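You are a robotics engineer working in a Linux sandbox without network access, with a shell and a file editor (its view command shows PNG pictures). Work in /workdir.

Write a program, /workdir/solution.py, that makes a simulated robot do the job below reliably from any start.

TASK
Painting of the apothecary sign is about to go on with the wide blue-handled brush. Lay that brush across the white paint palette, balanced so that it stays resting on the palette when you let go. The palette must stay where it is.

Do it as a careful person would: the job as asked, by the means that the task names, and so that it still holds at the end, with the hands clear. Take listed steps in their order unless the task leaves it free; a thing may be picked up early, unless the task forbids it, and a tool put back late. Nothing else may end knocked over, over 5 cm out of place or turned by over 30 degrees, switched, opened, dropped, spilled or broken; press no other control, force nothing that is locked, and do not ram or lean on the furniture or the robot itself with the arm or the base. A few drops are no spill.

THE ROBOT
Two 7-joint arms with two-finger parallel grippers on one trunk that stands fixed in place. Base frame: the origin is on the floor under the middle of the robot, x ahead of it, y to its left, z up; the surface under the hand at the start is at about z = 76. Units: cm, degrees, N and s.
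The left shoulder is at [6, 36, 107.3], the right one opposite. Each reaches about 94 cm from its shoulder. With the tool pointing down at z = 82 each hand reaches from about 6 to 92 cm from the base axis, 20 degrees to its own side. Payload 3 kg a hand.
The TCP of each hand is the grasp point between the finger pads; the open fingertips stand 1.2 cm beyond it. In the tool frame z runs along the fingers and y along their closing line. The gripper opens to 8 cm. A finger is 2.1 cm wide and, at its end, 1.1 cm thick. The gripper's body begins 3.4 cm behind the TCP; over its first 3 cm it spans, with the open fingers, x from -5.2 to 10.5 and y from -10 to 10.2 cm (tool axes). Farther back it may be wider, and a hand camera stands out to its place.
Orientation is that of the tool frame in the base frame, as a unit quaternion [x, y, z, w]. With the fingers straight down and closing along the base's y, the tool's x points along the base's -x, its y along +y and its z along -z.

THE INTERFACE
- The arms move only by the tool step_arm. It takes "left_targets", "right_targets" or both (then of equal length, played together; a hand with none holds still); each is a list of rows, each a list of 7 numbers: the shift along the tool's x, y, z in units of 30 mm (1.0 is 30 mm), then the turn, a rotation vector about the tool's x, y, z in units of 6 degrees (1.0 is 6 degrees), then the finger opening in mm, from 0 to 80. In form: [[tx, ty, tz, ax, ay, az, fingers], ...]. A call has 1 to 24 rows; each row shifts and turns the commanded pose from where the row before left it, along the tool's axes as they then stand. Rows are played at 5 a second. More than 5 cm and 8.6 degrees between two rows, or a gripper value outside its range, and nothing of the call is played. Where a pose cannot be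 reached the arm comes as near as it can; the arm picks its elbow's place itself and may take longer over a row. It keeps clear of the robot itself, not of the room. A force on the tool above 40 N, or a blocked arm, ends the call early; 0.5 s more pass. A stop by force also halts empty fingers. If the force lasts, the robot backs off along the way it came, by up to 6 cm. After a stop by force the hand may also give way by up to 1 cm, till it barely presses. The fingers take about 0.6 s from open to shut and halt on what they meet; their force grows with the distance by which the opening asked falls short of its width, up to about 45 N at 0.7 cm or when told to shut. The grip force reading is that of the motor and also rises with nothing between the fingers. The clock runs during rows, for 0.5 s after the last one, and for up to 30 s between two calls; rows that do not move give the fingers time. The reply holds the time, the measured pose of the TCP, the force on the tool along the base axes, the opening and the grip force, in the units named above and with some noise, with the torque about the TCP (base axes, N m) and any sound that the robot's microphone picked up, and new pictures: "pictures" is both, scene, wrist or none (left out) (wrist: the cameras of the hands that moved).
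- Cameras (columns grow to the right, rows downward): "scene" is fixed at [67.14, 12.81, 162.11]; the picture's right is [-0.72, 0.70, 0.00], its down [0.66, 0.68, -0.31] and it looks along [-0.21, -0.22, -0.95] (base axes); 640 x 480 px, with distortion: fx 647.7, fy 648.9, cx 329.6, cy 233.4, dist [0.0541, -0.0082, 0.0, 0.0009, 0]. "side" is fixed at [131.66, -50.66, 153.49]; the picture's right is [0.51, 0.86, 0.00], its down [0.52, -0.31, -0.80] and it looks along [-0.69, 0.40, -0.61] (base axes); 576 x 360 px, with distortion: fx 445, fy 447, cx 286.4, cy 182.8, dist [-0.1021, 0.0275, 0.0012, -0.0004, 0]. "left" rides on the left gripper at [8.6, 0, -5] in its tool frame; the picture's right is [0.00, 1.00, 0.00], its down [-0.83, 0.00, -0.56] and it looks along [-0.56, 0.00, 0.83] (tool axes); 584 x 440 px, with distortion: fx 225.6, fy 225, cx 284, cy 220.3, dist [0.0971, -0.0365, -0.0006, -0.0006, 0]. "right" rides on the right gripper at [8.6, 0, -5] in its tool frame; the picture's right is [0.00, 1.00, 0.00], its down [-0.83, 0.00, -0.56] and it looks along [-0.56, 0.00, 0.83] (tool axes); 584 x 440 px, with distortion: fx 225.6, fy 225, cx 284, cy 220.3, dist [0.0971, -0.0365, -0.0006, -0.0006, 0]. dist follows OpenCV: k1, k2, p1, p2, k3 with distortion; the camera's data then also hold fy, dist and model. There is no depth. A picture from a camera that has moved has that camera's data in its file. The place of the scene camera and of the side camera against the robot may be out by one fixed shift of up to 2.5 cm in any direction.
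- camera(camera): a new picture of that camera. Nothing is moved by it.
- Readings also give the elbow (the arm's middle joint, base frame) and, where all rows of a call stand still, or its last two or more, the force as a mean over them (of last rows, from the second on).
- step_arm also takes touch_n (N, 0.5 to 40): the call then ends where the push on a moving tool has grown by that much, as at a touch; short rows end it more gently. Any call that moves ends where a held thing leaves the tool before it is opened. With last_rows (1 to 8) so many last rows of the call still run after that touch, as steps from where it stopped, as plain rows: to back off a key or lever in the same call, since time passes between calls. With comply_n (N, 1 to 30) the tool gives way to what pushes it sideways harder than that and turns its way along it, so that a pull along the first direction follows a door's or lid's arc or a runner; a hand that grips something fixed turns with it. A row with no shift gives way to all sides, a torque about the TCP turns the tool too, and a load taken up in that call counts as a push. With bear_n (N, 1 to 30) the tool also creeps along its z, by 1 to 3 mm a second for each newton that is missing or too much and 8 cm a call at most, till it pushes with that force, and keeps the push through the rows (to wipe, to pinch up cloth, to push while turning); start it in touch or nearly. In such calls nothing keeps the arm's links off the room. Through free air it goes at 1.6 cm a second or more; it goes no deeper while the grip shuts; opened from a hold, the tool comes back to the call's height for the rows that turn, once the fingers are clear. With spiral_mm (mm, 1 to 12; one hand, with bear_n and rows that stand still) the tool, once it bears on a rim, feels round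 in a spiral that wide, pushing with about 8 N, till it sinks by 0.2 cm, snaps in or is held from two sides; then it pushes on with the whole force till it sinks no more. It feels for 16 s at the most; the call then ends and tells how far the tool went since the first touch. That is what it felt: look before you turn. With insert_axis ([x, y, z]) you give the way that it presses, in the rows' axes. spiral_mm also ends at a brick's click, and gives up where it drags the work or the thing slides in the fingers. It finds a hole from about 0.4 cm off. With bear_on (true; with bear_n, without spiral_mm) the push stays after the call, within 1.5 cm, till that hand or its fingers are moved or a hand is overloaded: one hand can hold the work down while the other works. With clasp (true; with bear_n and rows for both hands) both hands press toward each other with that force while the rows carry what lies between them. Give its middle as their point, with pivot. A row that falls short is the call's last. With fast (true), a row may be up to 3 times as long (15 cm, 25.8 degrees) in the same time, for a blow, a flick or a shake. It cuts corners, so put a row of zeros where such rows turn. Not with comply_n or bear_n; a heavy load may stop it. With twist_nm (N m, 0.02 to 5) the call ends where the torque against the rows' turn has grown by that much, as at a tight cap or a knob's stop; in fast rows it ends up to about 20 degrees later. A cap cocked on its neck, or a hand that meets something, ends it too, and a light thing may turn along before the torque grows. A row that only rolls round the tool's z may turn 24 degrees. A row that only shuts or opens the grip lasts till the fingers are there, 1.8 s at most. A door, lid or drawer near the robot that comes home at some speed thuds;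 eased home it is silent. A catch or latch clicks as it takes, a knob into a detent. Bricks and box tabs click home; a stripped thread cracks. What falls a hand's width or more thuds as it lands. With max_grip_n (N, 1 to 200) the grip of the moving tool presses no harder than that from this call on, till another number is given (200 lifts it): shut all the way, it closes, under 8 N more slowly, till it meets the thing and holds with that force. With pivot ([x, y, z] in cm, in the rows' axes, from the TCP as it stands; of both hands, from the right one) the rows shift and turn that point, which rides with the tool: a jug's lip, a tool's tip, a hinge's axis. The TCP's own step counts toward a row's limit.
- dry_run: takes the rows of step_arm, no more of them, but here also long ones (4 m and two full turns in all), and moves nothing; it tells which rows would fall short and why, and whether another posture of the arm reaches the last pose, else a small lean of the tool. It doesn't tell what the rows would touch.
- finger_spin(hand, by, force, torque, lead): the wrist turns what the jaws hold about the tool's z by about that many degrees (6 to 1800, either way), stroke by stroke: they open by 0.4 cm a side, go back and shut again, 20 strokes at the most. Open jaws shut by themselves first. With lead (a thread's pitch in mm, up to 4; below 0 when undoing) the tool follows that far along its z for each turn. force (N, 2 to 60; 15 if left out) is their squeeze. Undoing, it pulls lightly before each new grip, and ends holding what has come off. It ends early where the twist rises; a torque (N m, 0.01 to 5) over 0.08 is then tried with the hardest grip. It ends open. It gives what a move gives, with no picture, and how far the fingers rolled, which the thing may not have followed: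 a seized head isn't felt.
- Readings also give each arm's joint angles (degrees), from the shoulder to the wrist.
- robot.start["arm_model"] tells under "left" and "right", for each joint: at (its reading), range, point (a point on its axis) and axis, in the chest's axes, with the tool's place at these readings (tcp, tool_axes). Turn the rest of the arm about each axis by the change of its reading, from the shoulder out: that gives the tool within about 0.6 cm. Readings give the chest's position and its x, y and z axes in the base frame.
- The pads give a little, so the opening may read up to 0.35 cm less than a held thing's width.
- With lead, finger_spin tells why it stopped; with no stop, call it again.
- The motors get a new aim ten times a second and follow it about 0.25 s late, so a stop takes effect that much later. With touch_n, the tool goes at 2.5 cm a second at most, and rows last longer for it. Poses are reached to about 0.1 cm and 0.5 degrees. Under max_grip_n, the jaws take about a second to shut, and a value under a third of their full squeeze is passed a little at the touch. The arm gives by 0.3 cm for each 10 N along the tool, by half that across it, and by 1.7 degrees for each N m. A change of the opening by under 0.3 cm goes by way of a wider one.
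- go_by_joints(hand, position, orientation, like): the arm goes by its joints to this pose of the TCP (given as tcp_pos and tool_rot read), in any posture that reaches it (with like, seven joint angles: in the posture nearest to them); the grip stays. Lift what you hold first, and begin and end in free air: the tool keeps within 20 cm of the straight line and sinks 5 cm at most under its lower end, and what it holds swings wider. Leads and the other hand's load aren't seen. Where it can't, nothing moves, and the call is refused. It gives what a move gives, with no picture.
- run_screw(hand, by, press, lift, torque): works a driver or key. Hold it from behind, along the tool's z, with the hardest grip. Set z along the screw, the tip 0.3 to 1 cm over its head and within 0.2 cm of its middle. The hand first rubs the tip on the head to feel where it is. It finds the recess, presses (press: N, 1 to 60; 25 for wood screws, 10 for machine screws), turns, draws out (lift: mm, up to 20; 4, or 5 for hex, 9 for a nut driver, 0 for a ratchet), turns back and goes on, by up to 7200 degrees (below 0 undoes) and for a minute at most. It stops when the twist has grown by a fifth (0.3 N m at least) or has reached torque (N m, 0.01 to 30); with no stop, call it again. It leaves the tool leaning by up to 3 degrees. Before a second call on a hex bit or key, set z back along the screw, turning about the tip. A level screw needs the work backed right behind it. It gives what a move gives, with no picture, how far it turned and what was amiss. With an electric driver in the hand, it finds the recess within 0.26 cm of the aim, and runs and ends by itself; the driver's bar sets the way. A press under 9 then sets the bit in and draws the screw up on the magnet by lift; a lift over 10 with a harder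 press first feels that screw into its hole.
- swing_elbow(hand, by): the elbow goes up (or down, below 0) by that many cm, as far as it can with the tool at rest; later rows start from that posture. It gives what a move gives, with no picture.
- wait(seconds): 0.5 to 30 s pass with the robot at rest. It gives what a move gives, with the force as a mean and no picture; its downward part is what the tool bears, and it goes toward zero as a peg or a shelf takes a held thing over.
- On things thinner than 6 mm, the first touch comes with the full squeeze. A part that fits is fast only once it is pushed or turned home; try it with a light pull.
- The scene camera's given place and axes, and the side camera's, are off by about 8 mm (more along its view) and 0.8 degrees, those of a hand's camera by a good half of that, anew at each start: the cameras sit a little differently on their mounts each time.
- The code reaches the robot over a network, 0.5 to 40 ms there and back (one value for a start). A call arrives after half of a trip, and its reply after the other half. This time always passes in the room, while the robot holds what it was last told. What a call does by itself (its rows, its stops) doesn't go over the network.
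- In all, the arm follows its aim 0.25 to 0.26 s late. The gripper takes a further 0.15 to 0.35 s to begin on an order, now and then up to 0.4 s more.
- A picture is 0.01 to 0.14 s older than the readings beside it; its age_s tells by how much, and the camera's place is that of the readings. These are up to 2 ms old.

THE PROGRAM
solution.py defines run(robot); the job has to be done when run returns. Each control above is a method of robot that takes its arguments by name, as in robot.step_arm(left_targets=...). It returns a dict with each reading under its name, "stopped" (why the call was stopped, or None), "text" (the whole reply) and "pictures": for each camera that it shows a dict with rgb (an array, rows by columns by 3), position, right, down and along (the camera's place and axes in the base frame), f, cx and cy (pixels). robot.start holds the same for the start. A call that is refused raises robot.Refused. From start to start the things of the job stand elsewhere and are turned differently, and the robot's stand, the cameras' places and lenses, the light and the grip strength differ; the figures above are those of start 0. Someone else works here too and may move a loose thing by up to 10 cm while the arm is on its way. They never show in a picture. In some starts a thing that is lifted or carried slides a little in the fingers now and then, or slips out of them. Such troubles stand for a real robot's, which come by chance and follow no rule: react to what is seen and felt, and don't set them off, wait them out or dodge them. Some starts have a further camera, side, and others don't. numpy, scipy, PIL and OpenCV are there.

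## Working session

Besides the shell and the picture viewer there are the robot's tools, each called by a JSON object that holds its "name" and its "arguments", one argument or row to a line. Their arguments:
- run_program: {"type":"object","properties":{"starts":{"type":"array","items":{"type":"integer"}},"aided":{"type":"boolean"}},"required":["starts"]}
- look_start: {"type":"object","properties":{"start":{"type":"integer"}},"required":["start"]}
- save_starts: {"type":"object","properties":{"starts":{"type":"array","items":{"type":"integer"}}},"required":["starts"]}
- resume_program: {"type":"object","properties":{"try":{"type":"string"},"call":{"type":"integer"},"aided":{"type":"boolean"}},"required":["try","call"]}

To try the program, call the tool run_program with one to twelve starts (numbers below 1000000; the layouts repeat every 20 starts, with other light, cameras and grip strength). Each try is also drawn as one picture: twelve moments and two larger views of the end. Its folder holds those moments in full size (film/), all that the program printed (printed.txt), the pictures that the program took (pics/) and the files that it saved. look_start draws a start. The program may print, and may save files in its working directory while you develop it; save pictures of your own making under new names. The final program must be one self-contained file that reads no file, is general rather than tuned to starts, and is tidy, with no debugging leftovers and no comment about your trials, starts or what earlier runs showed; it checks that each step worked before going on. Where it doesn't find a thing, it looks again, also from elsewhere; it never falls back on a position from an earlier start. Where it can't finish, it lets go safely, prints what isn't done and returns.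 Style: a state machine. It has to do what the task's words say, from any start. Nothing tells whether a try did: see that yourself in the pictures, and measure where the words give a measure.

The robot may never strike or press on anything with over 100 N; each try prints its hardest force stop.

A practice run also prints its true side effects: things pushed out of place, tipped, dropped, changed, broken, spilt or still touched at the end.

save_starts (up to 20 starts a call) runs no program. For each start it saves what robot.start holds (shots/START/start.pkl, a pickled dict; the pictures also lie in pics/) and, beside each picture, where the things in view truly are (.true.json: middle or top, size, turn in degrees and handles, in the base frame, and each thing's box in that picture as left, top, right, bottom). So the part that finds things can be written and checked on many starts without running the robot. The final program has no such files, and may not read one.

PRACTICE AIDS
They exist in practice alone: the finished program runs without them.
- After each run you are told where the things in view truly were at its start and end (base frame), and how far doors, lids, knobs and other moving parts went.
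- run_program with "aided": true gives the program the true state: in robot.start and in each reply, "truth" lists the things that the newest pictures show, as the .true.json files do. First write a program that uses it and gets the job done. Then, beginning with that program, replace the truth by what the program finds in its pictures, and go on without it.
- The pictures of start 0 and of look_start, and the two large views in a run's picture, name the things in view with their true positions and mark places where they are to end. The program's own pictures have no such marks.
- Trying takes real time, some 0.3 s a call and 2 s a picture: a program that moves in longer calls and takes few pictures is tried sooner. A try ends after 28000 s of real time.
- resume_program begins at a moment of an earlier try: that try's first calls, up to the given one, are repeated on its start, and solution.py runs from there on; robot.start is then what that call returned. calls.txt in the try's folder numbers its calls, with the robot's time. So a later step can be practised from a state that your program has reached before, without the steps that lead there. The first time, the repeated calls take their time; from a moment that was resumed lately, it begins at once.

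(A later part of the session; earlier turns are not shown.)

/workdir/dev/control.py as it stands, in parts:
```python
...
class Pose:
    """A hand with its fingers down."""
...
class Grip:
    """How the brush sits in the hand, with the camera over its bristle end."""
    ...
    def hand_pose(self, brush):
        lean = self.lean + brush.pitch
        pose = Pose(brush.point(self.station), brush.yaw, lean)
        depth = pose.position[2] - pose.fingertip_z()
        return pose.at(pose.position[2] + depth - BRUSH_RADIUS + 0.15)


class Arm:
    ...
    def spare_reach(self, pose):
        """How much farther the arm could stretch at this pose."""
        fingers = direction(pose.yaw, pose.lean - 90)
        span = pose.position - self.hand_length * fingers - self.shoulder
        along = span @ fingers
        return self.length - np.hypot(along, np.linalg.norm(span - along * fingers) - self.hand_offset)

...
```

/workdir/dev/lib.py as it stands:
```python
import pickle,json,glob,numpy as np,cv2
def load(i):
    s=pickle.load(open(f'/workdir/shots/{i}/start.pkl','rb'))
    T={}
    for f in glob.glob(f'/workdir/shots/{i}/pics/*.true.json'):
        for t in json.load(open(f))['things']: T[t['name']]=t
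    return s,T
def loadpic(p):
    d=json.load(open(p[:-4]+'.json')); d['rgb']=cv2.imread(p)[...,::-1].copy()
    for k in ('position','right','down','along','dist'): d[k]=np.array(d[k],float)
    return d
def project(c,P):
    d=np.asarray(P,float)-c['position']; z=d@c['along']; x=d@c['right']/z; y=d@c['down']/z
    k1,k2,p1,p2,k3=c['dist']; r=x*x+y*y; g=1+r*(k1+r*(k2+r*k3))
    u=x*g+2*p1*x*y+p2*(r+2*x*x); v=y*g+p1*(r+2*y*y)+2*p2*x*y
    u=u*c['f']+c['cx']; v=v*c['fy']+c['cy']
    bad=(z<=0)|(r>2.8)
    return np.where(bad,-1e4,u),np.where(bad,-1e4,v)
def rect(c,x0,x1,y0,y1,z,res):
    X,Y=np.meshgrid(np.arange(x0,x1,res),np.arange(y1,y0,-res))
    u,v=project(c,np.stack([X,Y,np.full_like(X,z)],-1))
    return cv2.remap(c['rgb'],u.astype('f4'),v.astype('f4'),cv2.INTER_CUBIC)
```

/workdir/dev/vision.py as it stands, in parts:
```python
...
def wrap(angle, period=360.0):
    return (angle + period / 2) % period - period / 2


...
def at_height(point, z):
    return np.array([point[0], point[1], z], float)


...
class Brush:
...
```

{"name": "run_program", "arguments": {
  "starts": [4,26,27,28,29,22],
  "aided": true
}}

```text
start 4: the program ran to its end; ended at 62 s after 28 calls; force stops 0; side effects: none; picture: runs/007_start4/film.png
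truly, at the start (base frame, cm): varnish brush middle [53.3, -2.0, 76.7], turned 175.0 degrees; paint palette middle [74.3, -8.8, 76.6], turned -90.0 degrees; tube cap middle [49.8, 19.2, 78.4], turned 93.0 degrees; lamp black paint tube middle [58.1, 19.6, 77.3], turned 93.0 degrees; tube cap middle [50.3, 29.5, 78.4], turned 87.0 degrees; antique gold paint tube middle [58.6, 29.0, 77.3], turned 87.0 degrees; tube cap middle [49.3, 36.3, 78.4], turned 92.0 degrees; apothecary sign middle [68.6, -36.1, 76.6], turned -90.0 degrees; copper paint tube middle [57.6, 36.7, 77.3], turned 92.0 degrees; felt sheet middle [71.1, -36.7, 76.1]; terry rag middle [60.7, -12.0, 76.9]; tube cap middle [49.8, 45.0, 78.4], turned 90.0 degrees; flat paint brush middle [53.8, -54.6, 76.7], turned 63.0 degrees; olive green paint tube middle [58.1, 45.0, 77.3], turned 90.0 degrees; tube cap middle [57.7, -57.5, 78.4], turned 92.0 degrees; felt scrap middle [79.0, 3.7, 77.2]
truly, at the end (base frame, cm): varnish brush middle [74.6, -8.7, 77.9], turned -39.0 degrees; paint palette middle [74.3, -8.8, 76.6], turned -90.0 degrees; tube cap middle [49.8, 45.0, 78.4], turned 90.0 degrees; tube cap middle [49.3, 36.3, 78.4], turned 92.0 degrees; tube cap middle [50.3, 29.5, 78.4], turned 87.0 degrees; olive green paint tube middle [58.1, 45.0, 77.3], turned 90.0 degrees; copper paint tube middle [57.6, 36.7, 77.3], turned 92.0 degrees; flat paint brush middle [53.8, -54.6, 76.7], turned 63.0 degrees; antique gold paint tube middle [58.6, 29.0, 77.3], turned 87.0 degrees; tube cap middle [57.7, -57.5, 78.4], turned 92.0 degrees; tube cap middle [49.8, 19.2, 78.4], turned 93.0 degrees; apothecary sign middle [68.6, -36.1, 76.6], turned -90.0 degrees; lamp black paint tube middle [58.1, 19.6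, 77.3], turned 93.0 degrees; pearl grey paint tube middle [66.0, -57.3, 77.3], turned 92.0 degrees; felt sheet middle [71.1, -36.7, 76.1]; terry rag middle [60.7, -12.0, 76.9]
Not done: the brush is not known to rest on the palette; palette gone.

start 26: the program ran to its end; ended at 67 s after 29 calls; force stops 0; side effects: none; picture: runs/007_start26/film.png
truly, at the start (base frame, cm): varnish brush middle [48.6, -6.8, 76.7], turned 65.0 degrees; paint palette middle [74.3, -13.8, 76.6], turned -90.0 degrees; lamp black paint tube middle [58.1, 14.6, 77.3], turned 93.0 degrees; tube cap middle [49.8, 14.2, 78.4], turned 93.0 degrees; antique gold paint tube middle [58.6, 24.0, 77.3], turned 87.0 degrees; tube cap middle [50.3, 24.5, 78.4], turned 87.0 degrees; copper paint tube middle [57.6, 31.7, 77.3], turned 92.0 degrees; tube cap middle [49.3, 31.3, 78.4], turned 92.0 degrees; felt scrap middle [79.0, -1.4, 77.2]; terry rag middle [60.7, -17.0, 76.9]; apothecary sign middle [68.6, -41.1, 76.6], turned -90.0 degrees; felt sheet middle [71.0, -41.7, 76.1]; detail brush middle [78.0, 31.0, 76.3], turned -86.0 degrees; olive green paint tube middle [58.1, 40.0, 77.3], turned 90.0 degrees; tube cap middle [49.8, 40.0, 78.4], turned 90.0 degrees; flat paint brush middle [53.8, -59.6, 76.7], turned 63.0 degrees
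truly, at the end (base frame, cm): varnish brush middle [74.8, -14.3, 77.9], turned -39.0 degrees; paint palette middle [74.3, -13.8, 76.6], turned -90.0 degrees; tube cap middle [49.8, 40.0, 78.4], turned 90.0 degrees; tube cap middle [49.3, 31.3, 78.4], turned 92.0 degrees; olive green paint tube middle [58.1, 40.0, 77.3], turned 90.0 degrees; copper paint tube middle [57.6, 31.7, 77.3], turned 92.0 degrees; tube cap middle [50.3, 24.5, 78.4], turned 87.0 degrees; flat paint brush middle [53.8, -59.6, 76.7], turned 63.0 degrees; antique gold paint tube middle [58.6, 24.0, 77.3], turned 87.0 degrees; tube cap middle [57.7, -62.5, 78.4], turned 92.0 degrees; apothecary sign middle [68.6, -41.1, 76.6], turned -90.0 degrees; tube cap middle [49.8, 14.2, 78.4], turned 93.0 degrees; felt sheet middle [71.0, -41.7, 76.1]; pearl grey paint tube middle [66.0, -62.3, 77.3], turned 92.0 degrees; lamp black paint tube middle [58.1, 14.6, 77.3], turned 93.0 degrees; terry rag middle [60.7, -17.0, 76.9]
Not done: the brush is not known to rest on the palette; palette gone.

start 27: the program ran to its end; ended at 59 s after 31 calls; force stops 0; side effects: none; picture: runs/007_start27/film.png
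truly, at the start (base frame, cm): varnish brush middle [62.4, 9.0, 76.7], turned 42.0 degrees; paint palette middle [79.3, -3.8, 76.6], turned -90.0 degrees; tube cap middle [54.8, 24.2, 78.4], turned 93.0 degrees; terry rag middle [65.7, -7.0, 76.9]; apothecary sign middle [73.6, -31.1, 76.6], turned -90.0 degrees; lamp black paint tube middle [63.1, 24.6, 77.3], turned 93.0 degrees; tube cap middle [55.3, 34.5, 78.4], turned 87.0 degrees; felt sheet middle [76.0, -31.7, 76.1]; antique gold paint tube middle [63.6, 34.0, 77.3], turned 87.0 degrees; tube cap middle [54.3, 41.3, 78.4], turned 92.0 degrees; flat paint brush middle [58.8, -49.6, 76.7], turned 63.0 degrees; copper paint tube middle [62.6, 41.7, 77.3], turned 92.0 degrees; tube cap middle [62.7, -52.5, 78.4], turned 92.0 degrees; letter o middle [90.4, -32.5, 76.2], turned -90.0 degrees; lattice medallion middle [92.1, -15.4, 76.2], turned -90.0 degrees; tube cap middle [54.8, 50.0, 78.4], turned 90.0 degrees
truly, at the end (base frame, cm): varnish brush middle [79.3, -3.8, 77.9], turned -39.0 degrees; paint palette middle [79.3, -3.8, 76.6], turned -90.0 degrees; tube cap middle [54.3, 41.3, 78.4], turned 92.0 degrees; tube cap middle [55.3, 34.5, 78.4], turned 87.0 degrees; tube cap middle [54.8, 50.0, 78.4], turned 90.0 degrees; copper paint tube middle [62.6, 41.7, 77.3], turned 92.0 degrees; flat paint brush middle [58.8, -49.6, 76.7], turned 63.0 degrees; tube cap middle [54.8, 24.2, 78.4], turned 93.0 degrees; olive green paint tube middle [63.1, 50.0, 77.3], turned 90.0 degrees; tube cap middle [62.7, -52.5, 78.4], turned 92.0 degrees; antique gold paint tube middle [63.6, 34.0, 77.3], turned 87.0 degrees; lamp black paint tube middle [63.1, 24.6, 77.3], turned 93.0 degrees; pearl grey paint tube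 middle [71.0, -52.3, 77.3], turned 92.0 degrees; apothecary sign middle [73.6, -31.1, 76.6], turned -90.0 degrees; felt sheet middle [76.0, -31.7, 76.1]
Done: the brush rests across the palette.

start 28: the program ran to its end; ended at 60 s after 31 calls; force stops 0; side effects: none; picture: runs/007_start28/film.png
truly, at the start (base frame, cm): varnish brush middle [55.4, -3.8, 76.7], turned 11.0 degrees; paint palette middle [81.0, -15.4, 76.6], turned 85.0 degrees; lamp black paint tube middle [63.1, 14.6, 77.3], turned 93.0 degrees; antique gold paint tube middle [63.6, 24.0, 77.3], turned 87.0 degrees; tube cap middle [54.8, 14.2, 78.4], turned 93.0 degrees; tube cap middle [55.3, 24.5, 78.4], turned 87.0 degrees; copper paint tube middle [62.6, 31.7, 77.3], turned 92.0 degrees; tube cap middle [54.3, 31.3, 78.4], turned 92.0 degrees; terry rag middle [65.7, -17.0, 76.9]; detail brush middle [83.0, 31.0, 76.3], turned -86.0 degrees; olive green paint tube middle [63.1, 40.0, 77.3], turned 90.0 degrees; apothecary sign middle [73.6, -41.1, 76.6], turned -90.0 degrees; felt scrap middle [84.0, -1.4, 77.2]; tube cap middle [54.8, 40.0, 78.4], turned 90.0 degrees; felt sheet middle [76.0, -41.7, 76.1]; mixing cup middle [97.0, 15.0, 79.5], turned -90.0 degrees
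truly, at the end (base frame, cm): varnish brush middle [81.3, -15.2, 77.9], turned 138.0 degrees; paint palette middle [81.0, -15.4, 76.6], turned 85.0 degrees; tube cap middle [54.8, 40.0, 78.4], turned 90.0 degrees; tube cap middle [54.3, 31.3, 78.4], turned 92.0 degrees; olive green paint tube middle [63.1, 40.0, 77.3], turned 90.0 degrees; tube cap middle [55.3, 24.5, 78.4], turned 87.0 degrees; copper paint tube middle [62.6, 31.7, 77.3], turned 92.0 degrees; flat paint brush middle [58.8, -59.6, 76.7], turned 63.0 degrees; antique gold paint tube middle [63.6, 24.0, 77.3], turned 87.0 degrees; tube cap middle [62.7, -62.5, 78.4], turned 92.0 degrees; tube cap middle [54.8, 14.2, 78.4], turned 93.0 degrees; apothecary sign middle [73.6, -41.1, 76.6], turned -90.0 degrees; lamp black paint tube middle [63.1, 14.6, 77.3], turned 93.0 degrees; pearl grey paint tube middle [71.0, -62.3, 77.3], turned 92.0 degrees; felt sheet middle [76.0, -41.7, 76.1]; terry rag middle [65.7, -17.0, 76.9]
Done: the brush rests across the palette.

start 29: the program ran to its end; ended at 55 s after 29 calls; force stops 0; side effects: none; picture: runs/007_start29/film.png
truly, at the start (base frame, cm): varnish brush middle [59.0, 4.0, 76.7], turned -74.0 degrees; paint palette middle [84.3, -8.8, 76.6], turned -90.0 degrees; tube cap middle [59.8, 19.2, 78.4], turned 93.0 degrees; tube cap middle [60.3, 29.5, 78.4], turned 87.0 degrees; tube cap middle [59.3, 36.3, 78.4], turned 92.0 degrees; lamp black paint tube middle [68.1, 19.6, 77.3], turned 93.0 degrees; antique gold paint tube middle [68.6, 29.0, 77.3], turned 87.0 degrees; copper paint tube middle [67.6, 36.6, 77.3], turned 92.0 degrees; tube cap middle [59.8, 45.0, 78.4], turned 90.0 degrees; terry rag middle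 [70.7, -12.0, 76.9]; olive green paint tube middle [68.1, 45.0, 77.3], turned 90.0 degrees; apothecary sign middle [78.6, -36.1, 76.6], turned -90.0 degrees; flat paint brush middle [63.8, -54.6, 76.7], turned 63.0 degrees; felt sheet middle [81.0, -36.7, 76.1]
truly, at the end (base frame, cm): varnish brush middle [84.6, -8.4, 77.9], turned -36.0 degrees; paint palette middle [84.3, -8.8, 76.6], turned -90.0 degrees; tube cap middle [59.8, 45.0, 78.4], turned 90.0 degrees; tube cap middle [59.3, 36.3, 78.4], turned 92.0 degrees; tube cap middle [60.3, 29.5, 78.4], turned 87.0 degrees; copper paint tube middle [67.6, 36.6, 77.3], turned 92.0 degrees; olive green paint tube middle [68.1, 45.0, 77.3], turned 90.0 degrees; flat paint brush middle [63.8, -54.6, 76.7], turned 63.0 degrees; antique gold paint tube middle [68.6, 29.0, 77.3], turned 87.0 degrees; tube cap middle [59.8, 19.2, 78.4], turned 93.0 degrees; tube cap middle [67.7, -57.5, 78.4], turned 92.0 degrees; lamp black paint tube middle [68.1, 19.6, 77.3], turned 93.0 degrees; pearl grey paint tube middle [76.0, -57.3, 77.3], turned 92.0 degrees; apothecary sign middle [78.6, -36.1, 76.6], turned -90.0 degrees
Done: the brush rests across the palette.

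start 22: the program ran to its end; ended at 62 s after 29 calls; force stops 0; side effects: none; picture: runs/007_start22/film.png
truly, at the start (base frame, cm): varnish brush middle [48.2, -6.9, 76.7], turned -87.0 degrees; paint palette middle [74.3, -13.8, 76.6], turned -90.0 degrees; apothecary sign middle [68.6, -41.1, 76.6], turned -90.0 degrees; lamp black paint tube middle [58.1, 14.6, 77.3], turned 93.0 degrees; antique gold paint tube middle [58.6, 24.0, 77.3], turned 87.0 degrees; tube cap middle [49.8, 14.2, 78.4], turned 93.0 degrees; tube cap middle [50.3, 24.5, 78.4], turned 87.0 degrees; terry rag middle [60.7, -17.0, 76.9]; felt sheet middle [71.0, -41.7, 76.1]; copper paint tube middle [57.6, 31.7, 77.3], turned 92.0 degrees; tube cap middle [49.3, 31.3, 78.4], turned 92.0 degrees; olive green paint tube middle [58.1, 40.0, 77.3], turned 90.0 degrees; tube cap middle [49.8, 40.0, 78.4], turned 90.0 degrees; flat paint brush middle [53.8, -59.6, 76.7], turned 63.0 degrees; detail brush middle [78.0, 31.0, 76.3], turned -86.0 degrees; letter o middle [84.3, -44.1, 76.2], turned -90.0 degrees
truly, at the end (base frame, cm): varnish brush middle [73.9, -13.7, 77.9], turned -39.0 degrees; paint palette middle [74.3, -13.8, 76.6], turned -90.0 degrees; tube cap middle [49.8, 40.0, 78.4], turned 90.0 degrees; tube cap middle [49.3, 31.3, 78.4], turned 92.0 degrees; olive green paint tube middle [58.1, 40.0, 77.3], turned 90.0 degrees; copper paint tube middle [57.6, 31.7, 77.3], turned 92.0 degrees; tube cap middle [50.3, 24.5, 78.4], turned 87.0 degrees; flat paint brush middle [53.8, -59.6, 76.7], turned 63.0 degrees; antique gold paint tube middle [58.6, 24.0, 77.3], turned 87.0 degrees; tube cap middle [57.7, -62.5, 78.4], turned 92.0 degrees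; apothecary sign middle [68.6, -41.1, 76.6], turned -90.0 degrees; tube cap middle [49.8, 14.2, 78.4], turned 93.0 degrees; felt sheet middle [71.0, -41.7, 76.1]; pearl grey paint tube middle [66.0, -62.3, 77.3], turned 92.0 degrees; lamp black paint tube middle [58.1, 14.6, 77.3], turned 93.0 degrees; terry rag middle [60.7, -17.0, 76.9]
Not done: the brush is not known to rest on the palette; palette gone.
```

```bash
cd /workdir; for s in 4 26 22 29; do echo == $s; cat runs/007_start$s/log.txt | cut -c1-200; done
```

```text
== 4
STATE survey None None
  #1 camera {'camera': 'scene'} | B [53.3, -2.0, 76.7] 175.0 0 ft[76.0, 77.4]
       find_palette Pal(72.7 -8.9 y-35 s1.022)
  #2 4.4 l [53.98, 18.29, 105.97] q7 19.8 w 8.0 0.1 fz 0.2   
  #4 7.2 l [44.1, 42.01, 105.89] q7 -4.1 w 8.0 0.1 fz -0.3   
STATE locate_brush None None
  #5 camera {'camera': 'scene'} | B [53.3, -2.0, 76.7] 175.0 0 ft[76.0, 77.4]
       sight_brush Sight(L11.4 b1)
       fit_brush Brush(51.6 -2.3 76.7 y176 p0.0) 0.04
STATE study_palette None None
  #7 10.0 r [68.87, -10.3, 98.0] q7 2.6 w 7.99 0.1 fz 0.9 | B [53.3, -2.0, 76.7] 175.0 0 ft[76.0, 77.4] in tool [11.3 13.6 21.2]  
       find_palette Pal(74.3 -8.8 y-35 s1.048)
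       find_palette Pal(74.4 -8.7 y-35 s0.999)
STATE aim None None
  #9 14.6 r [47.52, -11.21, 96.12] q7 34.5 w 7.99 0.1 fz 0.3 | B [53.3, -2.0, 76.7] 175.0 0 ft[76.0, 77.4] in tool [-5.1  9.6 19.4]  
       sight_brush Sight(L10.9 b1)
       fit_brush Brush(53.6 -2.1 76.7 y175 p0.0) 0.07
  #10 16.7 r [51.56, -1.79, 85.56] q7 46.3 w 7.99 0.1 fz 0.2 | B [53.3, -2.0, 76.7] 175.0 0 ft[76.0, 77.4] in tool [-1.8 -0.   8.8]  
       sight_brush Sight(L10.6 b1)
       fit_brush Brush(53.6 -2.0 76.6 y176 p0.6) 0.04
       fit_brush Brush(53.6 -2.1 76.7 y175 p0.0) 0.11
  #12 18.4 r [54.65, -2.11, 81.29] q7 45.5 w 4.2 0.1 fz 0.7   
STATE grasp Grip(-1.00 l0.0) None
  #13 21.7 r [54.75, -2.07, 77.81] q7 46.0 w 4.2 0.1 fz -0.3   
  #14 23.9 r [54.79, -2.18, 77.41] q7 46.0 w 4.2 0.1 fz 0.3 | B [53.3, -2.0, 76.7] 175.0 0 ft[76.0, 77.4] in tool [1.5 0.1 0.7]  
  #15 camera {'camera': 'right'} | B [53.3, -2.0, 76.7] 175.0 0 ft[76.0, 77.4]
       track_brush Brush(53.4 -2.0 76.7 y175 p0.0)
STATE shut Grip(-1.00 l0.0) None
  #16 25.8 r [54.79, -2.18, 77.41] q7 46.0 w 1.28 41.0 fz -0.1 | B [53.3, -2.0, 76.7] 175.0 1 ft[76.0, 77.4] in tool [1.5 0.1 0.7]  
       track_brush Brush(53.4 -2.1 76.7 y175 p0.0)
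STATE lift Grip(-1.00 l0.0) None
  #17 27.9 r [54.69, -2.18, 84.48] q7 44.6 w 1.28 41.0 fz 0.0 | B [53.2, -2.0, 83.8] 175.0 1 ft[83.0, 84.5] in tool [1.5 0.1 0.7]  
STATE carry Grip(-1.00 l0.0) None
       track_brush Brush(53.4 -2.1 76.7 y175 p0.0)
       grip Grip(-1.36 l-0.2)
  #19 33.0 r [73.43, -7.75, 84.51] q7 -103.9 w 1.28 40.7 fz -0.2 | B [74.6, -8.7, 83.8] -39.0 1 ft[83.1, 84.5] in tool [1.5 0.  0.7]  
STATE line_up Grip(-1.36 l-0.2) Brush(74.4 -8.7 77.9 y-39 p0.0)
       find_palette None
STATE let_go Grip(-1.36 l-0.2) Brush(74.4 -8.7 77.9 y-39 p0.0)
  #20 39.2 r [73.44, -7.78, 82.55] q7 -103.7 w 1.28 40.9 fz -0.3   
  #21 44.5 r [73.38, -7.72, 80.69] q7 -103.4 w 1.28 41.5 fz 0.1   
  #22 49.8 r [73.33, -7.68, 78.79] q7 -103.2 w 1.28 40.9 fz 0.3   
  #23 51.5 r [73.37, -7.75, 78.62] q7 -103.2 w 1.28 40.8 fz 1.0 | B [74.6, -8.7, 77.9] -39.0 1 ft[77.2, 78.6] in tool [ 1.6 -0.   0.7] stopped in row 5 (right hand): the force on the tool changed by a
STATE back_off Grip(-1.36 l-0.2) Brush(74.4 -8.7 77.9 y-39 p0.0)
  #24 53.0 r [73.38, -7.76, 78.62] q7 -103.3 w 3.15 0.0 fz 0.8   
  #25 54.8 r [73.3, -7.68, 84.55] q7 -103.8 w 3.15 0.1 fz 0.9   
  #26 57.1 r [73.38, -7.85, 105.8] q7 -108.2 w 3.15 0.1 fz 1.2   
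  #28 62.1 r [43.98, -41.83, 106.06] q7 -18.5 w 3.15 0.0 fz -0.3   
== 26
STATE survey None None
  #1 camera {'camera': 'scene'} | B [48.6, -6.8, 76.7] 65.0 0 ft[76.0, 77.4]
       find_palette Pal(75.3 -13.7 y-35 s1.043)
  #2 4.3 l [58.82, 9.28, 105.98] q7 27.2 w 7.99 0.0 fz -0.9   
  #4 7.7 l [43.96, 41.87, 105.76] q7 -2.4 w 7.99 0.0 fz -0.8   
STATE locate_brush None None
  #5 camera {'camera': 'scene'} | B [48.6, -6.8, 76.7] 65.0 0 ft[76.0, 77.4]
       sight_brush Sight(L11.5 b1)
       fit_brush Brush(49.0 -6.7 76.7 y66 p0.0) 0.13
STATE study_palette None None
  #7 10.7 r [71.4, -15.13, 97.97] q7 3.5 w 8.02 0.1 fz 0.5 | B [48.6, -6.8, 76.7] 65.0 0 ft[76.0, 77.4] in tool [19.2 14.9 21.2]  
       find_palette Pal(74.6 -14.1 y-35 s1.020)
       find_palette Pal(74.7 -14.1 y-35 s0.998)
STATE aim None None
  #9 18.2 r [48.74, -3.31, 96.57] q7 -152.1 w 8.02 0.0 fz -0.6   
  #10 20.7 r [42.11, 0.18, 96.18] q7 -198.4 w 8.02 0.1 fz 0.6 | B [48.6, -6.8, 76.7] 65.0 0 ft[76.0, 77.4] in tool [-3.9  8.7 19.5]  
       sight_brush Sight(L10.8 b1)
       fit_brush Brush(48.2 -7.0 76.7 y66 p0.0) 0.10
  #11 22.6 r [49.09, -5.38, 85.54] q7 -193.9 w 8.02 0.0 fz -0.9 | B [48.6, -6.8, 76.7] 65.0 0 ft[76.0, 77.4] in tool [-1.4  0.1  8.8]  
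       sight_brush Sight(L10.6 b1)
       fit_brush Brush(48.2 -7.1 76.5 y66 p0.5) 0.05
       fit_brush Brush(48.3 -7.0 76.7 y65 p0.0) 0.11
  #13 24.3 r [47.69, -7.66, 81.26] q7 -189.7 w 4.18 0.0 fz 0.4   
STATE grasp Grip(-1.00 l0.0) None
  #14 27.6 r [47.73, -7.72, 77.99] q7 -186.1 w 4.18 0.1 fz 0.6   
  #15 30.1 r [47.72, -7.74, 77.35] q7 -186.2 w 4.18 0.0 fz -0.1 | B [48.6, -6.8, 76.7] 65.0 0 ft[76.0, 77.4] in tool [1.2 0.4 0.6]  
  #16 camera {'camera': 'right'} | B [48.6, -6.8, 76.7] 65.0 0 ft[76.0, 77.4]
       track_brush Brush(48.5 -6.8 76.7 y63 p0.0)
STATE shut Grip(-1.00 l0.0) None
  #17 31.8 r [47.72, -7.74, 77.36] q7 -186.2 w 1.27 19.8 fz 1.0 | B [48.2, -6.6, 76.7] 65.0 14 ft[75.7, 77.7] in tool [ 1.2 -0.   0.7]  
       track_brush Brush(48.1 -6.7 76.7 y64 p0.0)
STATE lift Grip(-1.00 l0.0) None
  #18 33.9 r [47.71, -7.69, 84.37] q7 -193.1 w 1.27 20.2 fz -0.6 | B [48.2, -6.6, 83.8] 65.0 15 ft[82.8, 84.8] in tool [ 1.2 -0.   0.6]  
STATE carry Grip(-1.00 l0.0) None
       track_brush Brush(48.1 -6.7 76.7 y64 p0.0)
       grip Grip(-1.06 l0.1)
  #20 37.8 r [74.1, -13.39, 84.6] q7 -116.3 w 1.27 20.0 fz -0.4 | B [75.0, -14.2, 84.0] -39.0 15 ft[83.0, 85.0] in tool [1.2 0.1 0.6]  
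STATE line_up Grip(-1.06 l0.1) Brush(74.7 -14.1 77.9 y-39 p0.0)
       find_palette None
STATE let_go Grip(-1.06 l0.1) Brush(74.7 -14.1 77.9 y-39 p0.0)
  #21 43.7 r [73.99, -13.41, 82.73] q7 -116.1 w 1.27 20.1 fz -0.4   
  #22 49.1 r [73.97, -13.43, 80.71] q7 -115.9 w 1.27 20.3 fz -2.0   
  #23 54.4 r [73.99, -13.45, 78.93] q7 -116.6 w 1.27 20.1 fz 0.0   
  #24 56.4 r [73.97, -13.4, 78.54] q7 -116.5 w 1.27 20.1 fz 0.5 | B [74.9, -14.2, 77.9] -39.0 15 ft[76.9, 79.0] in tool [1.2 0.  0.6] stopped in row 7 (right hand): the force on the tool changed by as
STATE back_off Grip(-1.06 l0.1) Brush(74.7 -14.1 77.9 y-39 p0.0)
  #25 57.9 r [73.97, -13.41, 78.54] q7 -116.5 w 3.16 0.0 fz 0.8   
  #26 59.6 r [74.03, -13.34, 84.52] q7 -116.8 w 3.16 0.0 fz 0.5   
  #27 62.0 r [73.99, -13.46, 106.06] q7 -118.5 w 3.16 0.0 fz -0.5   
  #29 67.0 r [44.0, -42.14, 105.97] q7 -10.3 w 3.16 0.0 fz 0.1   
== 22
STATE survey None None
  #1 camera {'camera': 'scene'} | B [48.2, -6.9, 76.7] -87.0 0 ft[76.0, 77.4]
       find_palette Pal(75.4 -15.8 y-36 s1.029)
  #2 4.3 l [57.35, 18.69, 106.04] q7 18.6 w 8.0 0.1 fz -0.1   
  #4 7.1 l [44.06, 41.94, 106.01] q7 -4.8 w 8.0 0.1 fz 0.2   
STATE locate_brush None None
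  #5 camera {'camera': 'scene'} | B [48.2, -6.9, 76.7] -87.0 0 ft[76.0, 77.4]
       sight_brush Sight(L11.6 b1)
       fit_brush Brush(48.9 -8.6 76.7 y-87 p0.0) 0.06
STATE study_palette None None
  #6 8.4 r [59.3, -32.6, 98.03] q7 3.7 w 8.0 0.0 fz -0.2   
  #8 10.8 r [71.45, -16.9, 97.98] q7 2.3 w 8.0 0.1 fz -0.3 | B [48.2, -6.9, 76.7] -87.0 0 ft[76.0, 77.4] in tool [19.6 16.1 21.2]  
       find_palette Pal(74.1 -13.9 y-34 s1.010)
       find_palette Pal(74.2 -14.0 y-35 s1.002)
STATE aim None None
  #10 16.2 r [40.21, -12.49, 96.15] q7 -63.1 w 8.0 0.0 fz -0.7 | B [48.2, -6.9, 76.7] -87.0 0 ft[76.0, 77.4] in tool [-5.1 -8.3 19.5]  
       sight_brush Sight(L11.0 b1)
       fit_brush Brush(48.2 -7.1 76.7 y-87 p0.0) 0.05
  #11 18.1 r [48.43, -8.99, 85.4] q7 -54.8 w 8.0 0.0 fz 0.0 | B [48.2, -6.9, 76.7] -87.0 0 ft[76.0, 77.4] in tool [-2.1  0.1  8.7]  
       sight_brush Sight(L10.7 b1)
       fit_brush Brush(48.3 -7.0 76.5 y-87 p0.1) 0.05
       fit_brush Brush(48.3 -7.0 76.7 y-87 p0.0) 0.07
  #13 19.6 r [48.17, -6.07, 81.38] q7 -48.8 w 4.2 0.1 fz -0.6   
STATE grasp Grip(-1.00 l0.0) None
  #14 23.0 r [48.15, -6.09, 77.96] q7 -46.9 w 4.2 0.1 fz 0.1   
  #15 25.5 r [48.14, -6.11, 77.25] q7 -46.6 w 4.2 0.0 fz -0.4 | B [48.2, -6.9, 76.7] -87.0 0 ft[76.0, 77.4] in tool [ 0.8 -0.   0.5]  
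  #16 camera {'camera': 'right'} | B [48.2, -6.9, 76.7] -87.0 0 ft[76.0, 77.4]
       track_brush Brush(48.3 -7.3 76.7 y-88 p0.0)
STATE shut Grip(-1.00 l0.0) None
  #17 27.3 r [48.12, -6.14, 77.25] q7 -46.1 w 1.29 41.5 fz 0.0 | B [48.2, -6.9, 76.7] -87.0 1 ft[76.0, 77.4] in tool [ 0.8 -0.   0.6]  
       track_brush Brush(48.2 -7.3 76.7 y-88 p0.0)
STATE lift Grip(-1.00 l0.0) None
  #18 29.6 r [48.14, -6.1, 84.55] q7 -50.4 w 1.29 41.9 fz -0.2 | B [48.2, -6.9, 84.0] -87.0 1 ft[83.2, 84.8] in tool [ 0.8 -0.   0.6]  
STATE carry Grip(-1.00 l0.0) None
       track_brush Brush(48.2 -7.3 76.7 y-88 p0.0)
       grip Grip(-1.15 l0.0)
  #20 32.8 r [73.27, -13.28, 84.53] q7 -112.0 w 1.29 41.7 fz -0.2 | B [73.9, -13.8, 84.0] -39.0 1 ft[83.2, 84.7] in tool [0.8 0.  0.5]  
STATE line_up Grip(-1.15 l0.0) Brush(74.2 -14.0 77.9 y-39 p0.0)
       find_palette None
STATE let_go Grip(-1.15 l0.0) Brush(74.2 -14.0 77.9 y-39 p0.0)
  #21 39.0 r [73.29, -13.2, 82.64] q7 -111.6 w 1.29 42.3 fz 0.0   
  #22 44.3 r [73.27, -13.26, 80.74] q7 -111.4 w 1.29 42.5 fz 0.0   
  #23 49.6 r [73.28, -13.23, 78.8] q7 -111.1 w 1.29 42.2 fz 0.1   
  #24 51.6 r [73.3, -13.22, 78.44] q7 -111.1 w 1.29 42.2 fz -0.4 | B [73.9, -13.7, 77.9] -39.0 1 ft[77.2, 78.6] in tool [ 0.8 -0.   0.5] stopped in row 7 (right hand): the force on the tool changed by
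STATE back_off Grip(-1.15 l0.0) Brush(74.2 -14.0 77.9 y-39 p0.0)
  #25 53.1 r [73.3, -13.22, 78.44] q7 -111.1 w 3.18 0.0 fz -0.1   
  #26 55.0 r [73.27, -13.25, 84.43] q7 -111.8 w 3.18 0.0 fz 0.1   
  #27 57.4 r [73.22, -13.06, 106.07] q7 -115.0 w 3.18 0.1 fz -0.5   
  #29 62.3 r [44.21, -42.16, 106.24] q7 -13.3 w 3.18 0.0 fz 0.1   
== 29
STATE survey None None
  #1 camera {'camera': 'scene'} | B [59.0, 4.0, 76.7] -74.0 0 ft[76.0, 77.4]
       find_palette Pal(82.8 -5.7 y-36 s1.032)
  #2 4.2 l [52.88, 22.05, 106.08] q7 15.6 w 8.01 0.1 fz 0.8   
  #4 6.7 l [44.07, 42.13, 105.73] q7 -5.6 w 8.01 0.1 fz -0.3   
STATE locate_brush None None
  #5 camera {'camera': 'scene'} | B [59.0, 4.0, 76.7] -74.0 0 ft[76.0, 77.4]
       sight_brush Sight(L11.7 b1)
       fit_brush Brush(57.0 7.7 76.7 y-74 p0.0) 0.14
STATE study_palette None None
  #7 10.1 r [78.93, -7.37, 98.13] q7 2.6 w 8.04 0.0 fz -0.4 | B [59.0, 4.0, 76.7] -74.0 0 ft[76.0, 77.4] in tool [14.5 17.8 21.5]  
       find_palette Pal(85.0 -9.3 y-35 s1.054)
       find_palette Pal(85.1 -9.1 y-35 s0.999)
STATE aim None None
  #9 15.7 r [49.22, 2.15, 95.74] q7 -57.4 w 8.04 0.1 fz -0.6 | B [59.0, 4.0, 76.7] -74.0 0 ft[76.0, 77.4] in tool [ 0.8 -9.9 19. ]  
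       sight_brush Sight(L11.0 b1)
       fit_brush Brush(59.2 4.9 76.7 y-74 p0.0) 0.10
  #10 17.8 r [59.7, 2.55, 85.55] q7 -59.0 w 8.04 0.0 fz 0.0 | B [59.0, 4.0, 76.7] -74.0 0 ft[76.0, 77.4] in tool [-1.6  0.2  8.9]  
       sight_brush Sight(L10.6 b1)
       fit_brush Brush(59.3 4.9 76.4 y-74 p0.1) 0.04
       fit_brush Brush(59.3 4.8 76.7 y-74 p0.0) 0.09
  #12 19.8 r [58.11, 8.63, 81.56] q7 -45.3 w 4.21 0.0 fz -0.6   
STATE grasp Grip(-4.00 l15.0) None
  #13 23.1 r [58.21, 8.82, 78.24] q7 -44.6 w 4.21 0.1 fz -0.8   
  #14 25.8 r [58.21, 8.83, 77.66] q7 -44.4 w 4.21 0.0 fz 0.0 | B [59.0, 4.0, 76.7] -74.0 0 ft[76.0, 77.4] in tool [4.5 0.5 2.2]  
  #15 camera {'camera': 'right'} | B [59.0, 4.0, 76.7] -74.0 0 ft[76.0, 77.4]
       track_brush Brush(59.3 4.6 76.7 y-74 p0.0)
STATE shut Grip(-4.00 l15.0) None
  #16 27.4 r [58.24, 8.88, 77.83] q7 -44.4 w 1.08 22.9 fz 3.0 | B [59.6, 4.1, 76.8] -74.0 3 ft[75.6, 78.1] in tool [ 4.5 -0.   2.3]  
       track_brush Brush(59.8 4.8 76.7 y-75 p0.0)
STATE lift Grip(-4.00 l15.0) None
  #17 29.5 r [58.21, 8.76, 84.24] q7 -46.5 w 1.02 23.5 fz -0.7 | B [59.6, 3.9, 83.2] -74.0 3 ft[81.9, 84.6] in tool [ 4.6 -0.   2.3]  
STATE carry Grip(-4.00 l15.0) None
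       track_brush Brush(59.8 4.8 76.7 y-75 p0.0)
       grip Grip(-4.40 l14.9)
  #19 32.9 r [81.68, -6.51, 84.47] q7 -106.1 w 1.02 23.7 fz -0.5 | B [85.8, -9.5, 83.5] -36.0 4 ft[82.1, 84.9] in tool [4.6 0.  2.3]  
STATE line_up Grip(-4.40 l14.9) Brush(85.1 -9.1 77.9 y-36 p0.0)
       find_palette Pal(84.2 -8.2 y-36 s0.979)
       track_brush Brush(59.8 4.7 76.7 y-74 p0.0)
       grip Grip(-4.42 l14.9)
  #20 35.8 r [80.61, -5.41, 80.11] q7 -104.4 w 1.02 23.0 fz -0.5 | B [84.7, -8.4, 79.1] -36.0 3 ft[77.8, 80.4] in tool [4.6 0.  2.3]  
STATE lower Grip(-4.42 l14.9) Brush(84.2 -8.2 77.9 y-36 p0.0)
       track_brush Brush(59.8 4.7 76.7 y-74 p0.0)
       grip Grip(-4.42 l14.9)
  #21 39.7 r [80.54, -5.36, 79.06] q7 -104.2 w 1.02 22.9 fz 0.3  stopped in row 17 (right hand): the force on the tool changed by as much as was asked; the commanded pose now  
  #22 camera {'camera': 'right'} | B [84.6, -8.3, 78.0] -36.0 3 ft[76.8, 79.3]
STATE release Grip(-4.42 l14.9) Brush(84.2 -8.2 77.9 y-36 p0.0)
STATE back_off Grip(-4.42 l14.9) Brush(84.2 -8.2 77.9 y-36 p0.0)
  #23 41.5 r [80.54, -5.36, 79.06] q7 -104.2 w 3.25 0.1 fz -0.5   
  #24 43.1 r [80.61, -5.38, 84.6] q7 -104.7 w 3.25 0.0 fz 1.0   
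STATE check Grip(-4.42 l14.9) Brush(84.2 -8.2 77.9 y-36 p0.0)
  #25 44.9 r [80.61, -5.38, 84.6] q7 -104.7 w 7.99 0.2 fz 0.0 | B [84.6, -8.4, 77.9] -36.0 0 ft[77.2, 78.6] in tool [3.1 0.1 7.8]  
       sight_brush Sight(L10.9 b0)
  #26 46.6 r [77.02, -10.21, 93.62] q7 -105.3 w 7.99 0.0 fz 0.4 | B [84.6, -8.4, 77.9] -36.0 0 ft[77.2, 78.6] in tool [ 1.  -5.9 16.5]  
       sight_brush Sight(L11.0 b1)
       find_palette Pal(84.0 -8.1 y-36 s0.995)
       fit_brush Brush(84.3 -7.6 77.3 y-36 p-0.4) 0.04
STATE finish Grip(-4.42 l14.9) Brush(84.2 -8.2 77.9 y-36 p0.0)
  #27 49.3 r [77.05, -10.08, 105.94] q7 -110.2 w 7.99 0.0 fz -0.6   
  #29 54.5 r [44.06, -42.18, 106.12] q7 -11.0 w 7.99 0.0 fz 0.2   
```

```bash
cd /workdir; cat dev/rl.py; ls runs/007_start4/pics runs/007_start29/pics; python3 -c "
from PIL import Image
import glob
ims=[]
for s,n in ((4,19),(26,20),(22,20),(29,19)):
    f=[x for x in sorted(glob.glob('runs/007_start%d/pics/*right.png'%s))]
    print(f)
"
```

```text
from lib import *
import os
def runpics(d):
    "pictures of a logged run: list of (call number, camera, picture, truth)"
    meta=pickle.load(open(d+'/pics.pkl','rb')); out=[]; used={}
    files={c:sorted(glob.glob(f'{d}/pics/*_{c}.png'))[1:] for c in ('scene','side','left','right')}
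    for n,cams,b in meta:
        for c,m in cams.items():
            k=used.get(c,0); used[c]=k+1
            if k<len(files[c]): out.append((n,c,dict(m,rgb=cv2.imread(files[c][k])[...,::-1].copy()),b))
    return out
runs/007_start29/pics:
000_left.json
000_left.png
000_right.json
000_right.png
000_scene.json
000_scene.png
000_side.json
000_side.png
001_scene.json
001_scene.png
006_scene.json
006_scene.png
008_right.json
008_right.png
011_right.json
011_right.png
012_right.json
012_right.png
018_right.json
018_right.png
019_right.json
019_right.png
020_right.json
020_right.png
021_right.json
021_right.png
024_right.json
024_right.png
025_right.json
025_right.png
028_right.json
028_right.png
032_right.json
032_right.png
033_right.json
033_right.png

runs/007_start4/pics:
000_left.json
000_left.png
000_right.json
000_right.png
000_scene.json
000_scene.png
000_side.json
000_side.png
001_scene.json
001_scene.png
006_scene.json
006_scene.png
008_right.json
008_right.png
010_right.json
010_right.png
012_right.json
012_right.png
017_right.json
017_right.png
018_right.json
018_right.png
019_right.json
019_right.png
020_right.json
020_right.png
023_right.json
023_right.png
031_right.json
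031_right.png
['runs/007_start4/pics/000_right.png', 'runs/007_start4/pics/008_right.png', 'runs/007_start4/pics/010_right.png', 'runs/007_start4/pics/012_right.png', 'runs/007_start4/pics/017_right.png', 'runs/007_start4/pics/018_right.png', 'runs/007_start4/pics/019_right.png', 'runs/007_start4/pics/020_right.png', 'runs/007_start4/pics/023_right.png', 'runs/007_start4/pics/031_right.png']
['runs/007_start26/pics/000_right.png', 'runs/007_start26/pics/008_right.png', 'runs/007_start26/pics/013_right.png', 'runs/007_start26/pics/014_right.png', 'runs/007_start26/pics/019_right.png', 'runs/007_start26/pics/021_right.png', 'runs/007_start26/pics/022_right.png', 'runs/007_start26/pics/023_right.png', 'runs/007_start26/pics/025_right.png', 'runs/007_start26/pics/033_right.png']
['runs/007_start22/pics/000_right.png', 'runs/007_start22/pics/009_right.png', 'runs/007_start22/pics/012_right.png', 'runs/007_start22/pics/013_right.png', 'runs/007_start22/pics/018_right.png', 'runs/007_start22/pics/020_right.png', 'runs/007_start22/pics/021_right.png', 'runs/007_start22/pics/022_right.png', 'runs/007_start22/pics/024_right.png', 'runs/007_start22/pics/032_right.png']
['runs/007_start29/pics/000_right.png', 'runs/007_start29/pics/008_right.png', 'runs/007_start29/pics/011_right.png', 'runs/007_start29/pics/012_right.png', 'runs/007_start29/pics/018_right.png', 'runs/007_start29/pics/019_right.png', 'runs/007_start29/pics/020_right.png', 'runs/007_start29/pics/021_right.png', 'runs/007_start29/pics/024_right.png', 'runs/007_start29/pics/025_right.png', 'runs/007_start29/pics/028_right.png', 'runs/007_start29/pics/032_right.png', 'runs/007_start29/pics/033_right.png']
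```

```bash
cd /workdir; python3 -c "
from PIL import Image
fs=['runs/007_start4/pics/023_right.png','runs/007_start26/pics/025_right.png','runs/007_start22/pics/024_right.png','runs/007_start29/pics/024_right.png']
W=Image.new('RGB',(584*2,880))
for i,f in enumerate(fs): W.paste(Image.open(f),((i%2)*584,(i//2)*440))
W.save('dev/v.png')
"
```

```text
(no output)
```

View /workdir/dev/v.png

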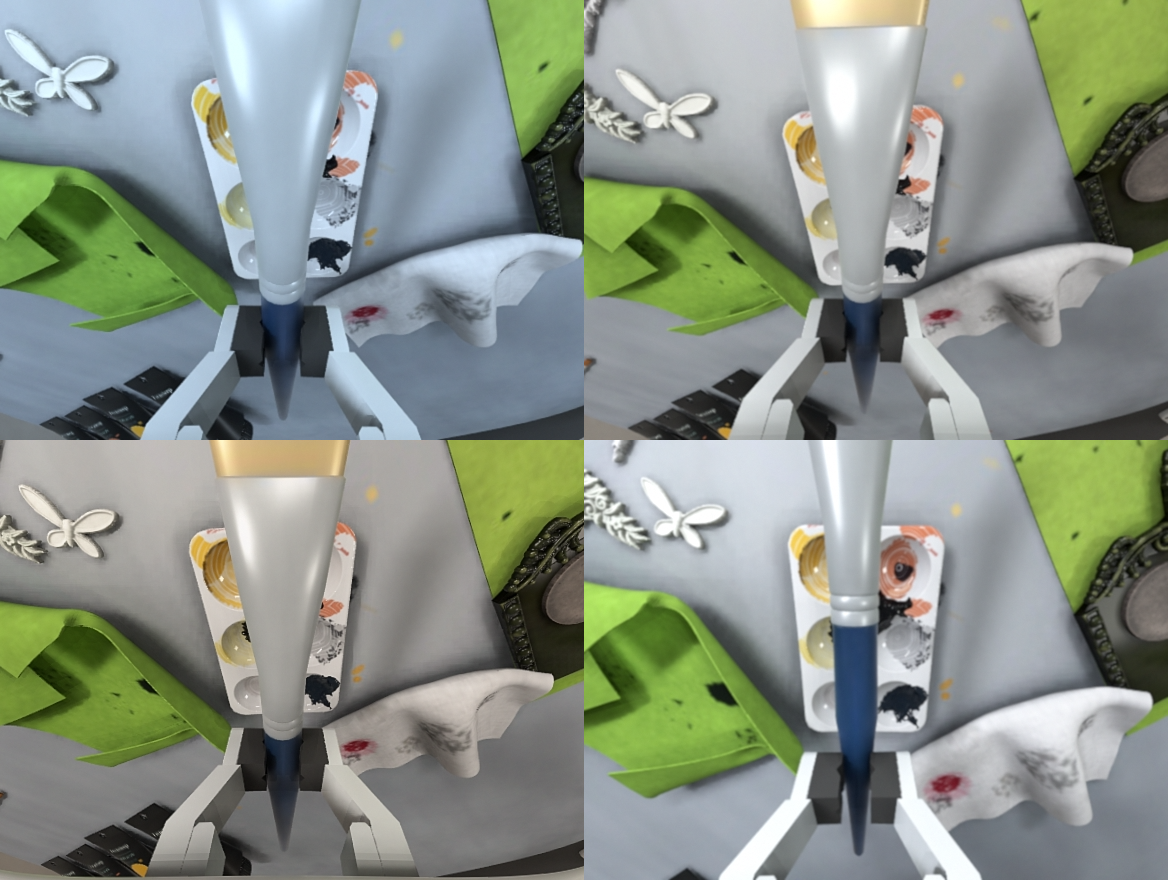

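```bash
cd /workdir/dev; cat lib.py; cat > reach2.py <<'E'
from lib import *
exec(open('vision.py').read()+open('control.py').read())
class R: pass
for i in range(20):
    st=pickle.load(open(f'../shots/{i}/start.pkl','rb'))
    tr=json.load(open(glob.glob(f'../shots/{i}/pics/*scene.true.json')[0]))
    tr=tr if isinstance(tr,list) else tr.get('things',tr)
    T={t['name']:t for t in tr}
    r=R(); r.start=st
    a=Arm(r,'right',dict(st))
    p=T['paint palette']; b=T['varnish brush']
    c=np.array(p['centre']); yaw=wrap(p['yaw']+53.7,180)
    br=Brush(at_height(c,77.9),yaw)
    print(i,c[:2],round(yaw),'brush',b['centre'][:2],b['yaw'],' spare', [round(a.spare_reach(Grip(s,l).hand_pose(br)),1) for s,l in ((0,0),(-3,0),(-3,6),(-3,12),(-4,15))], 'pick',round(a.spare_reach(Pose(np.array(b['centre']),0)),1))
print(a.hand_length,a.hand_offset,a.length,a.shoulder)
E
python3 reach2.py
```

```text
import pickle,json,glob,numpy as np,cv2
def load(i):
    s=pickle.load(open(f'/workdir/shots/{i}/start.pkl','rb'))
    T={}
    for f in glob.glob(f'/workdir/shots/{i}/pics/*.true.json'):
        for t in json.load(open(f))['things']: T[t['name']]=t
    return s,T
def loadpic(p):
    d=json.load(open(p[:-4]+'.json')); d['rgb']=cv2.imread(p)[...,::-1].copy()
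    for k in ('position','right','down','along','dist'): d[k]=np.array(d[k],float)
    return d
def project(c,P):
    d=np.asarray(P,float)-c['position']; z=d@c['along']; x=d@c['right']/z; y=d@c['down']/z
    k1,k2,p1,p2,k3=c['dist']; r=x*x+y*y; g=1+r*(k1+r*(k2+r*k3))
    u=x*g+2*p1*x*y+p2*(r+2*x*x); v=y*g+p1*(r+2*y*y)+2*p2*x*y
    u=u*c['f']+c['cx']; v=v*c['fy']+c['cy']
    bad=(z<=0)|(r>2.8)
    return np.where(bad,-1e4,u),np.where(bad,-1e4,v)
def rect(c,x0,x1,y0,y1,z,res):
    X,Y=np.meshgrid(np.arange(x0,x1,res),np.arange(y1,y0,-res))
    u,v=project(c,np.stack([X,Y,np.full_like(X,z)],-1))
    return cv2.remap(c['rgb'],u.astype('f4'),v.astype('f4'),cv2.INTER_CUBIC)
0 [74.3 -8.8] -36 brush [50.6, 5.5] -17.0  spare [np.float64(6.7), np.float64(8.2), np.float64(9.2), np.float64(10.1), np.float64(10.9)] pick 18.9
1 [84.3 -8.8] -36 brush [56.0, -3.5] -88.0  spare [np.float64(-2.6), np.float64(-0.9), np.float64(0.1), np.float64(1.1), np.float64(2.0)] pick 20.2
2 [ 74.3 -13.8] -36 brush [48.2, -6.9] -87.0  spare [np.float64(8.4), np.float64(10.1), np.float64(11.2), np.float64(12.2), np.float64(13.1)] pick 28.3
3 [79.3 -8.8] -36 brush [56.6, 9.7] -169.0  spare [np.float64(2.1), np.float64(3.7), np.float64(4.7), np.float64(5.6), np.float64(6.5)] pick 11.7
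4 [74.3 -8.8] -36 brush [53.3, -2.0] 175.0  spare [np.float64(6.7), np.float64(8.2), np.float64(9.2), np.float64(10.1), np.float64(10.9)] pick 21.5
5 [79.3 -8.8] -36 brush [54.0, -7.2] -67.0  spare [np.float64(2.1), np.float64(3.7), np.float64(4.7), np.float64(5.6), np.float64(6.5)] pick 23.7
6 [ 74.3 -13.8] -36 brush [48.6, -6.8] 65.0  spare [np.float64(8.4), np.float64(10.1), np.float64(11.2), np.float64(12.2), np.float64(13.1)] pick 28.0
7 [79.3 -3.8] -36 brush [62.4, 9.0] 42.0  spare [np.float64(0.2), np.float64(1.7), np.float64(2.6), np.float64(3.4), np.float64(4.2)] pick 7.8
8 [ 81.  -15.4] -41 brush [55.4, -3.8] 11.0  spare [np.float64(2.5), np.float64(4.1), np.float64(5.1), np.float64(6.1), np.float64(6.9)] pick 20.8
9 [84.3 -8.8] -36 brush [59.0, 4.0] -74.0  spare [np.float64(-2.6), np.float64(-0.9), np.float64(0.1), np.float64(1.1), np.float64(2.0)] pick 13.5
10 [79.3 -8.8] -36 brush [56.6, -8.1] -90.0  spare [np.float64(2.1), np.float64(3.7), np.float64(4.7), np.float64(5.6), np.float64(6.5)] pick 22.0
11 [86.4 -6.2] 53 brush [58.4, 9.0] -46.0  spare [np.float64(-5.4), np.float64(-2.9), np.float64(-1.3), np.float64(0.3), np.float64(1.8)] pick 10.9
12 [79.3 -3.8] -36 brush [55.8, 3.7] 80.0  spare [np.float64(0.2), np.float64(1.7), np.float64(2.6), np.float64(3.4), np.float64(4.2)] pick 16.1
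13 [84.3 -8.8] -36 brush [61.1, -4.2] -104.0  spare [np.float64(-2.6), np.float64(-0.9), np.float64(0.1), np.float64(1.1), np.float64(2.0)] pick 16.2
14 [ 79.3 -13.8] -36 brush [52.4, -9.1] 63.0  spare [np.float64(3.7), np.float64(5.4), np.float64(6.5), np.float64(7.6), np.float64(8.5)] pick 26.0
15 [79.3 -3.8] -36 brush [62.6, 8.5] -171.0  spare [np.float64(0.2), np.float64(1.7), np.float64(2.6), np.float64(3.4), np.float64(4.2)] pick 8.0
16 [74.3 -8.8] -36 brush [50.8, 2.5] 84.0  spare [np.float64(6.7), np.float64(8.2), np.float64(9.2), np.float64(10.1), np.float64(10.9)] pick 20.7
17 [ 79.2 -10.5] 47 brush [59.9, 6.9] -178.0  spare [np.float64(2.7), np.float64(5.4), np.float64(7.1), np.float64(8.7), np.float64(10.3)] pick 11.0
18 [74.3 -8.8] -36 brush [56.2, 12.1] -176.0  spare [np.float64(6.7), np.float64(8.2), np.float64(9.2), np.float64(10.1), np.float64(10.9)] pick 10.4
19 [79.3 -8.8] -36 brush [55.6, 2.7] 18.0  spare [np.float64(2.1), np.float64(3.7), np.float64(4.7), np.float64(5.6), np.float64(6.5)] pick 16.9
20.7 8.80596388818397 71.9356834277896 [  5.9828 -36.0112 107.3   ]
```

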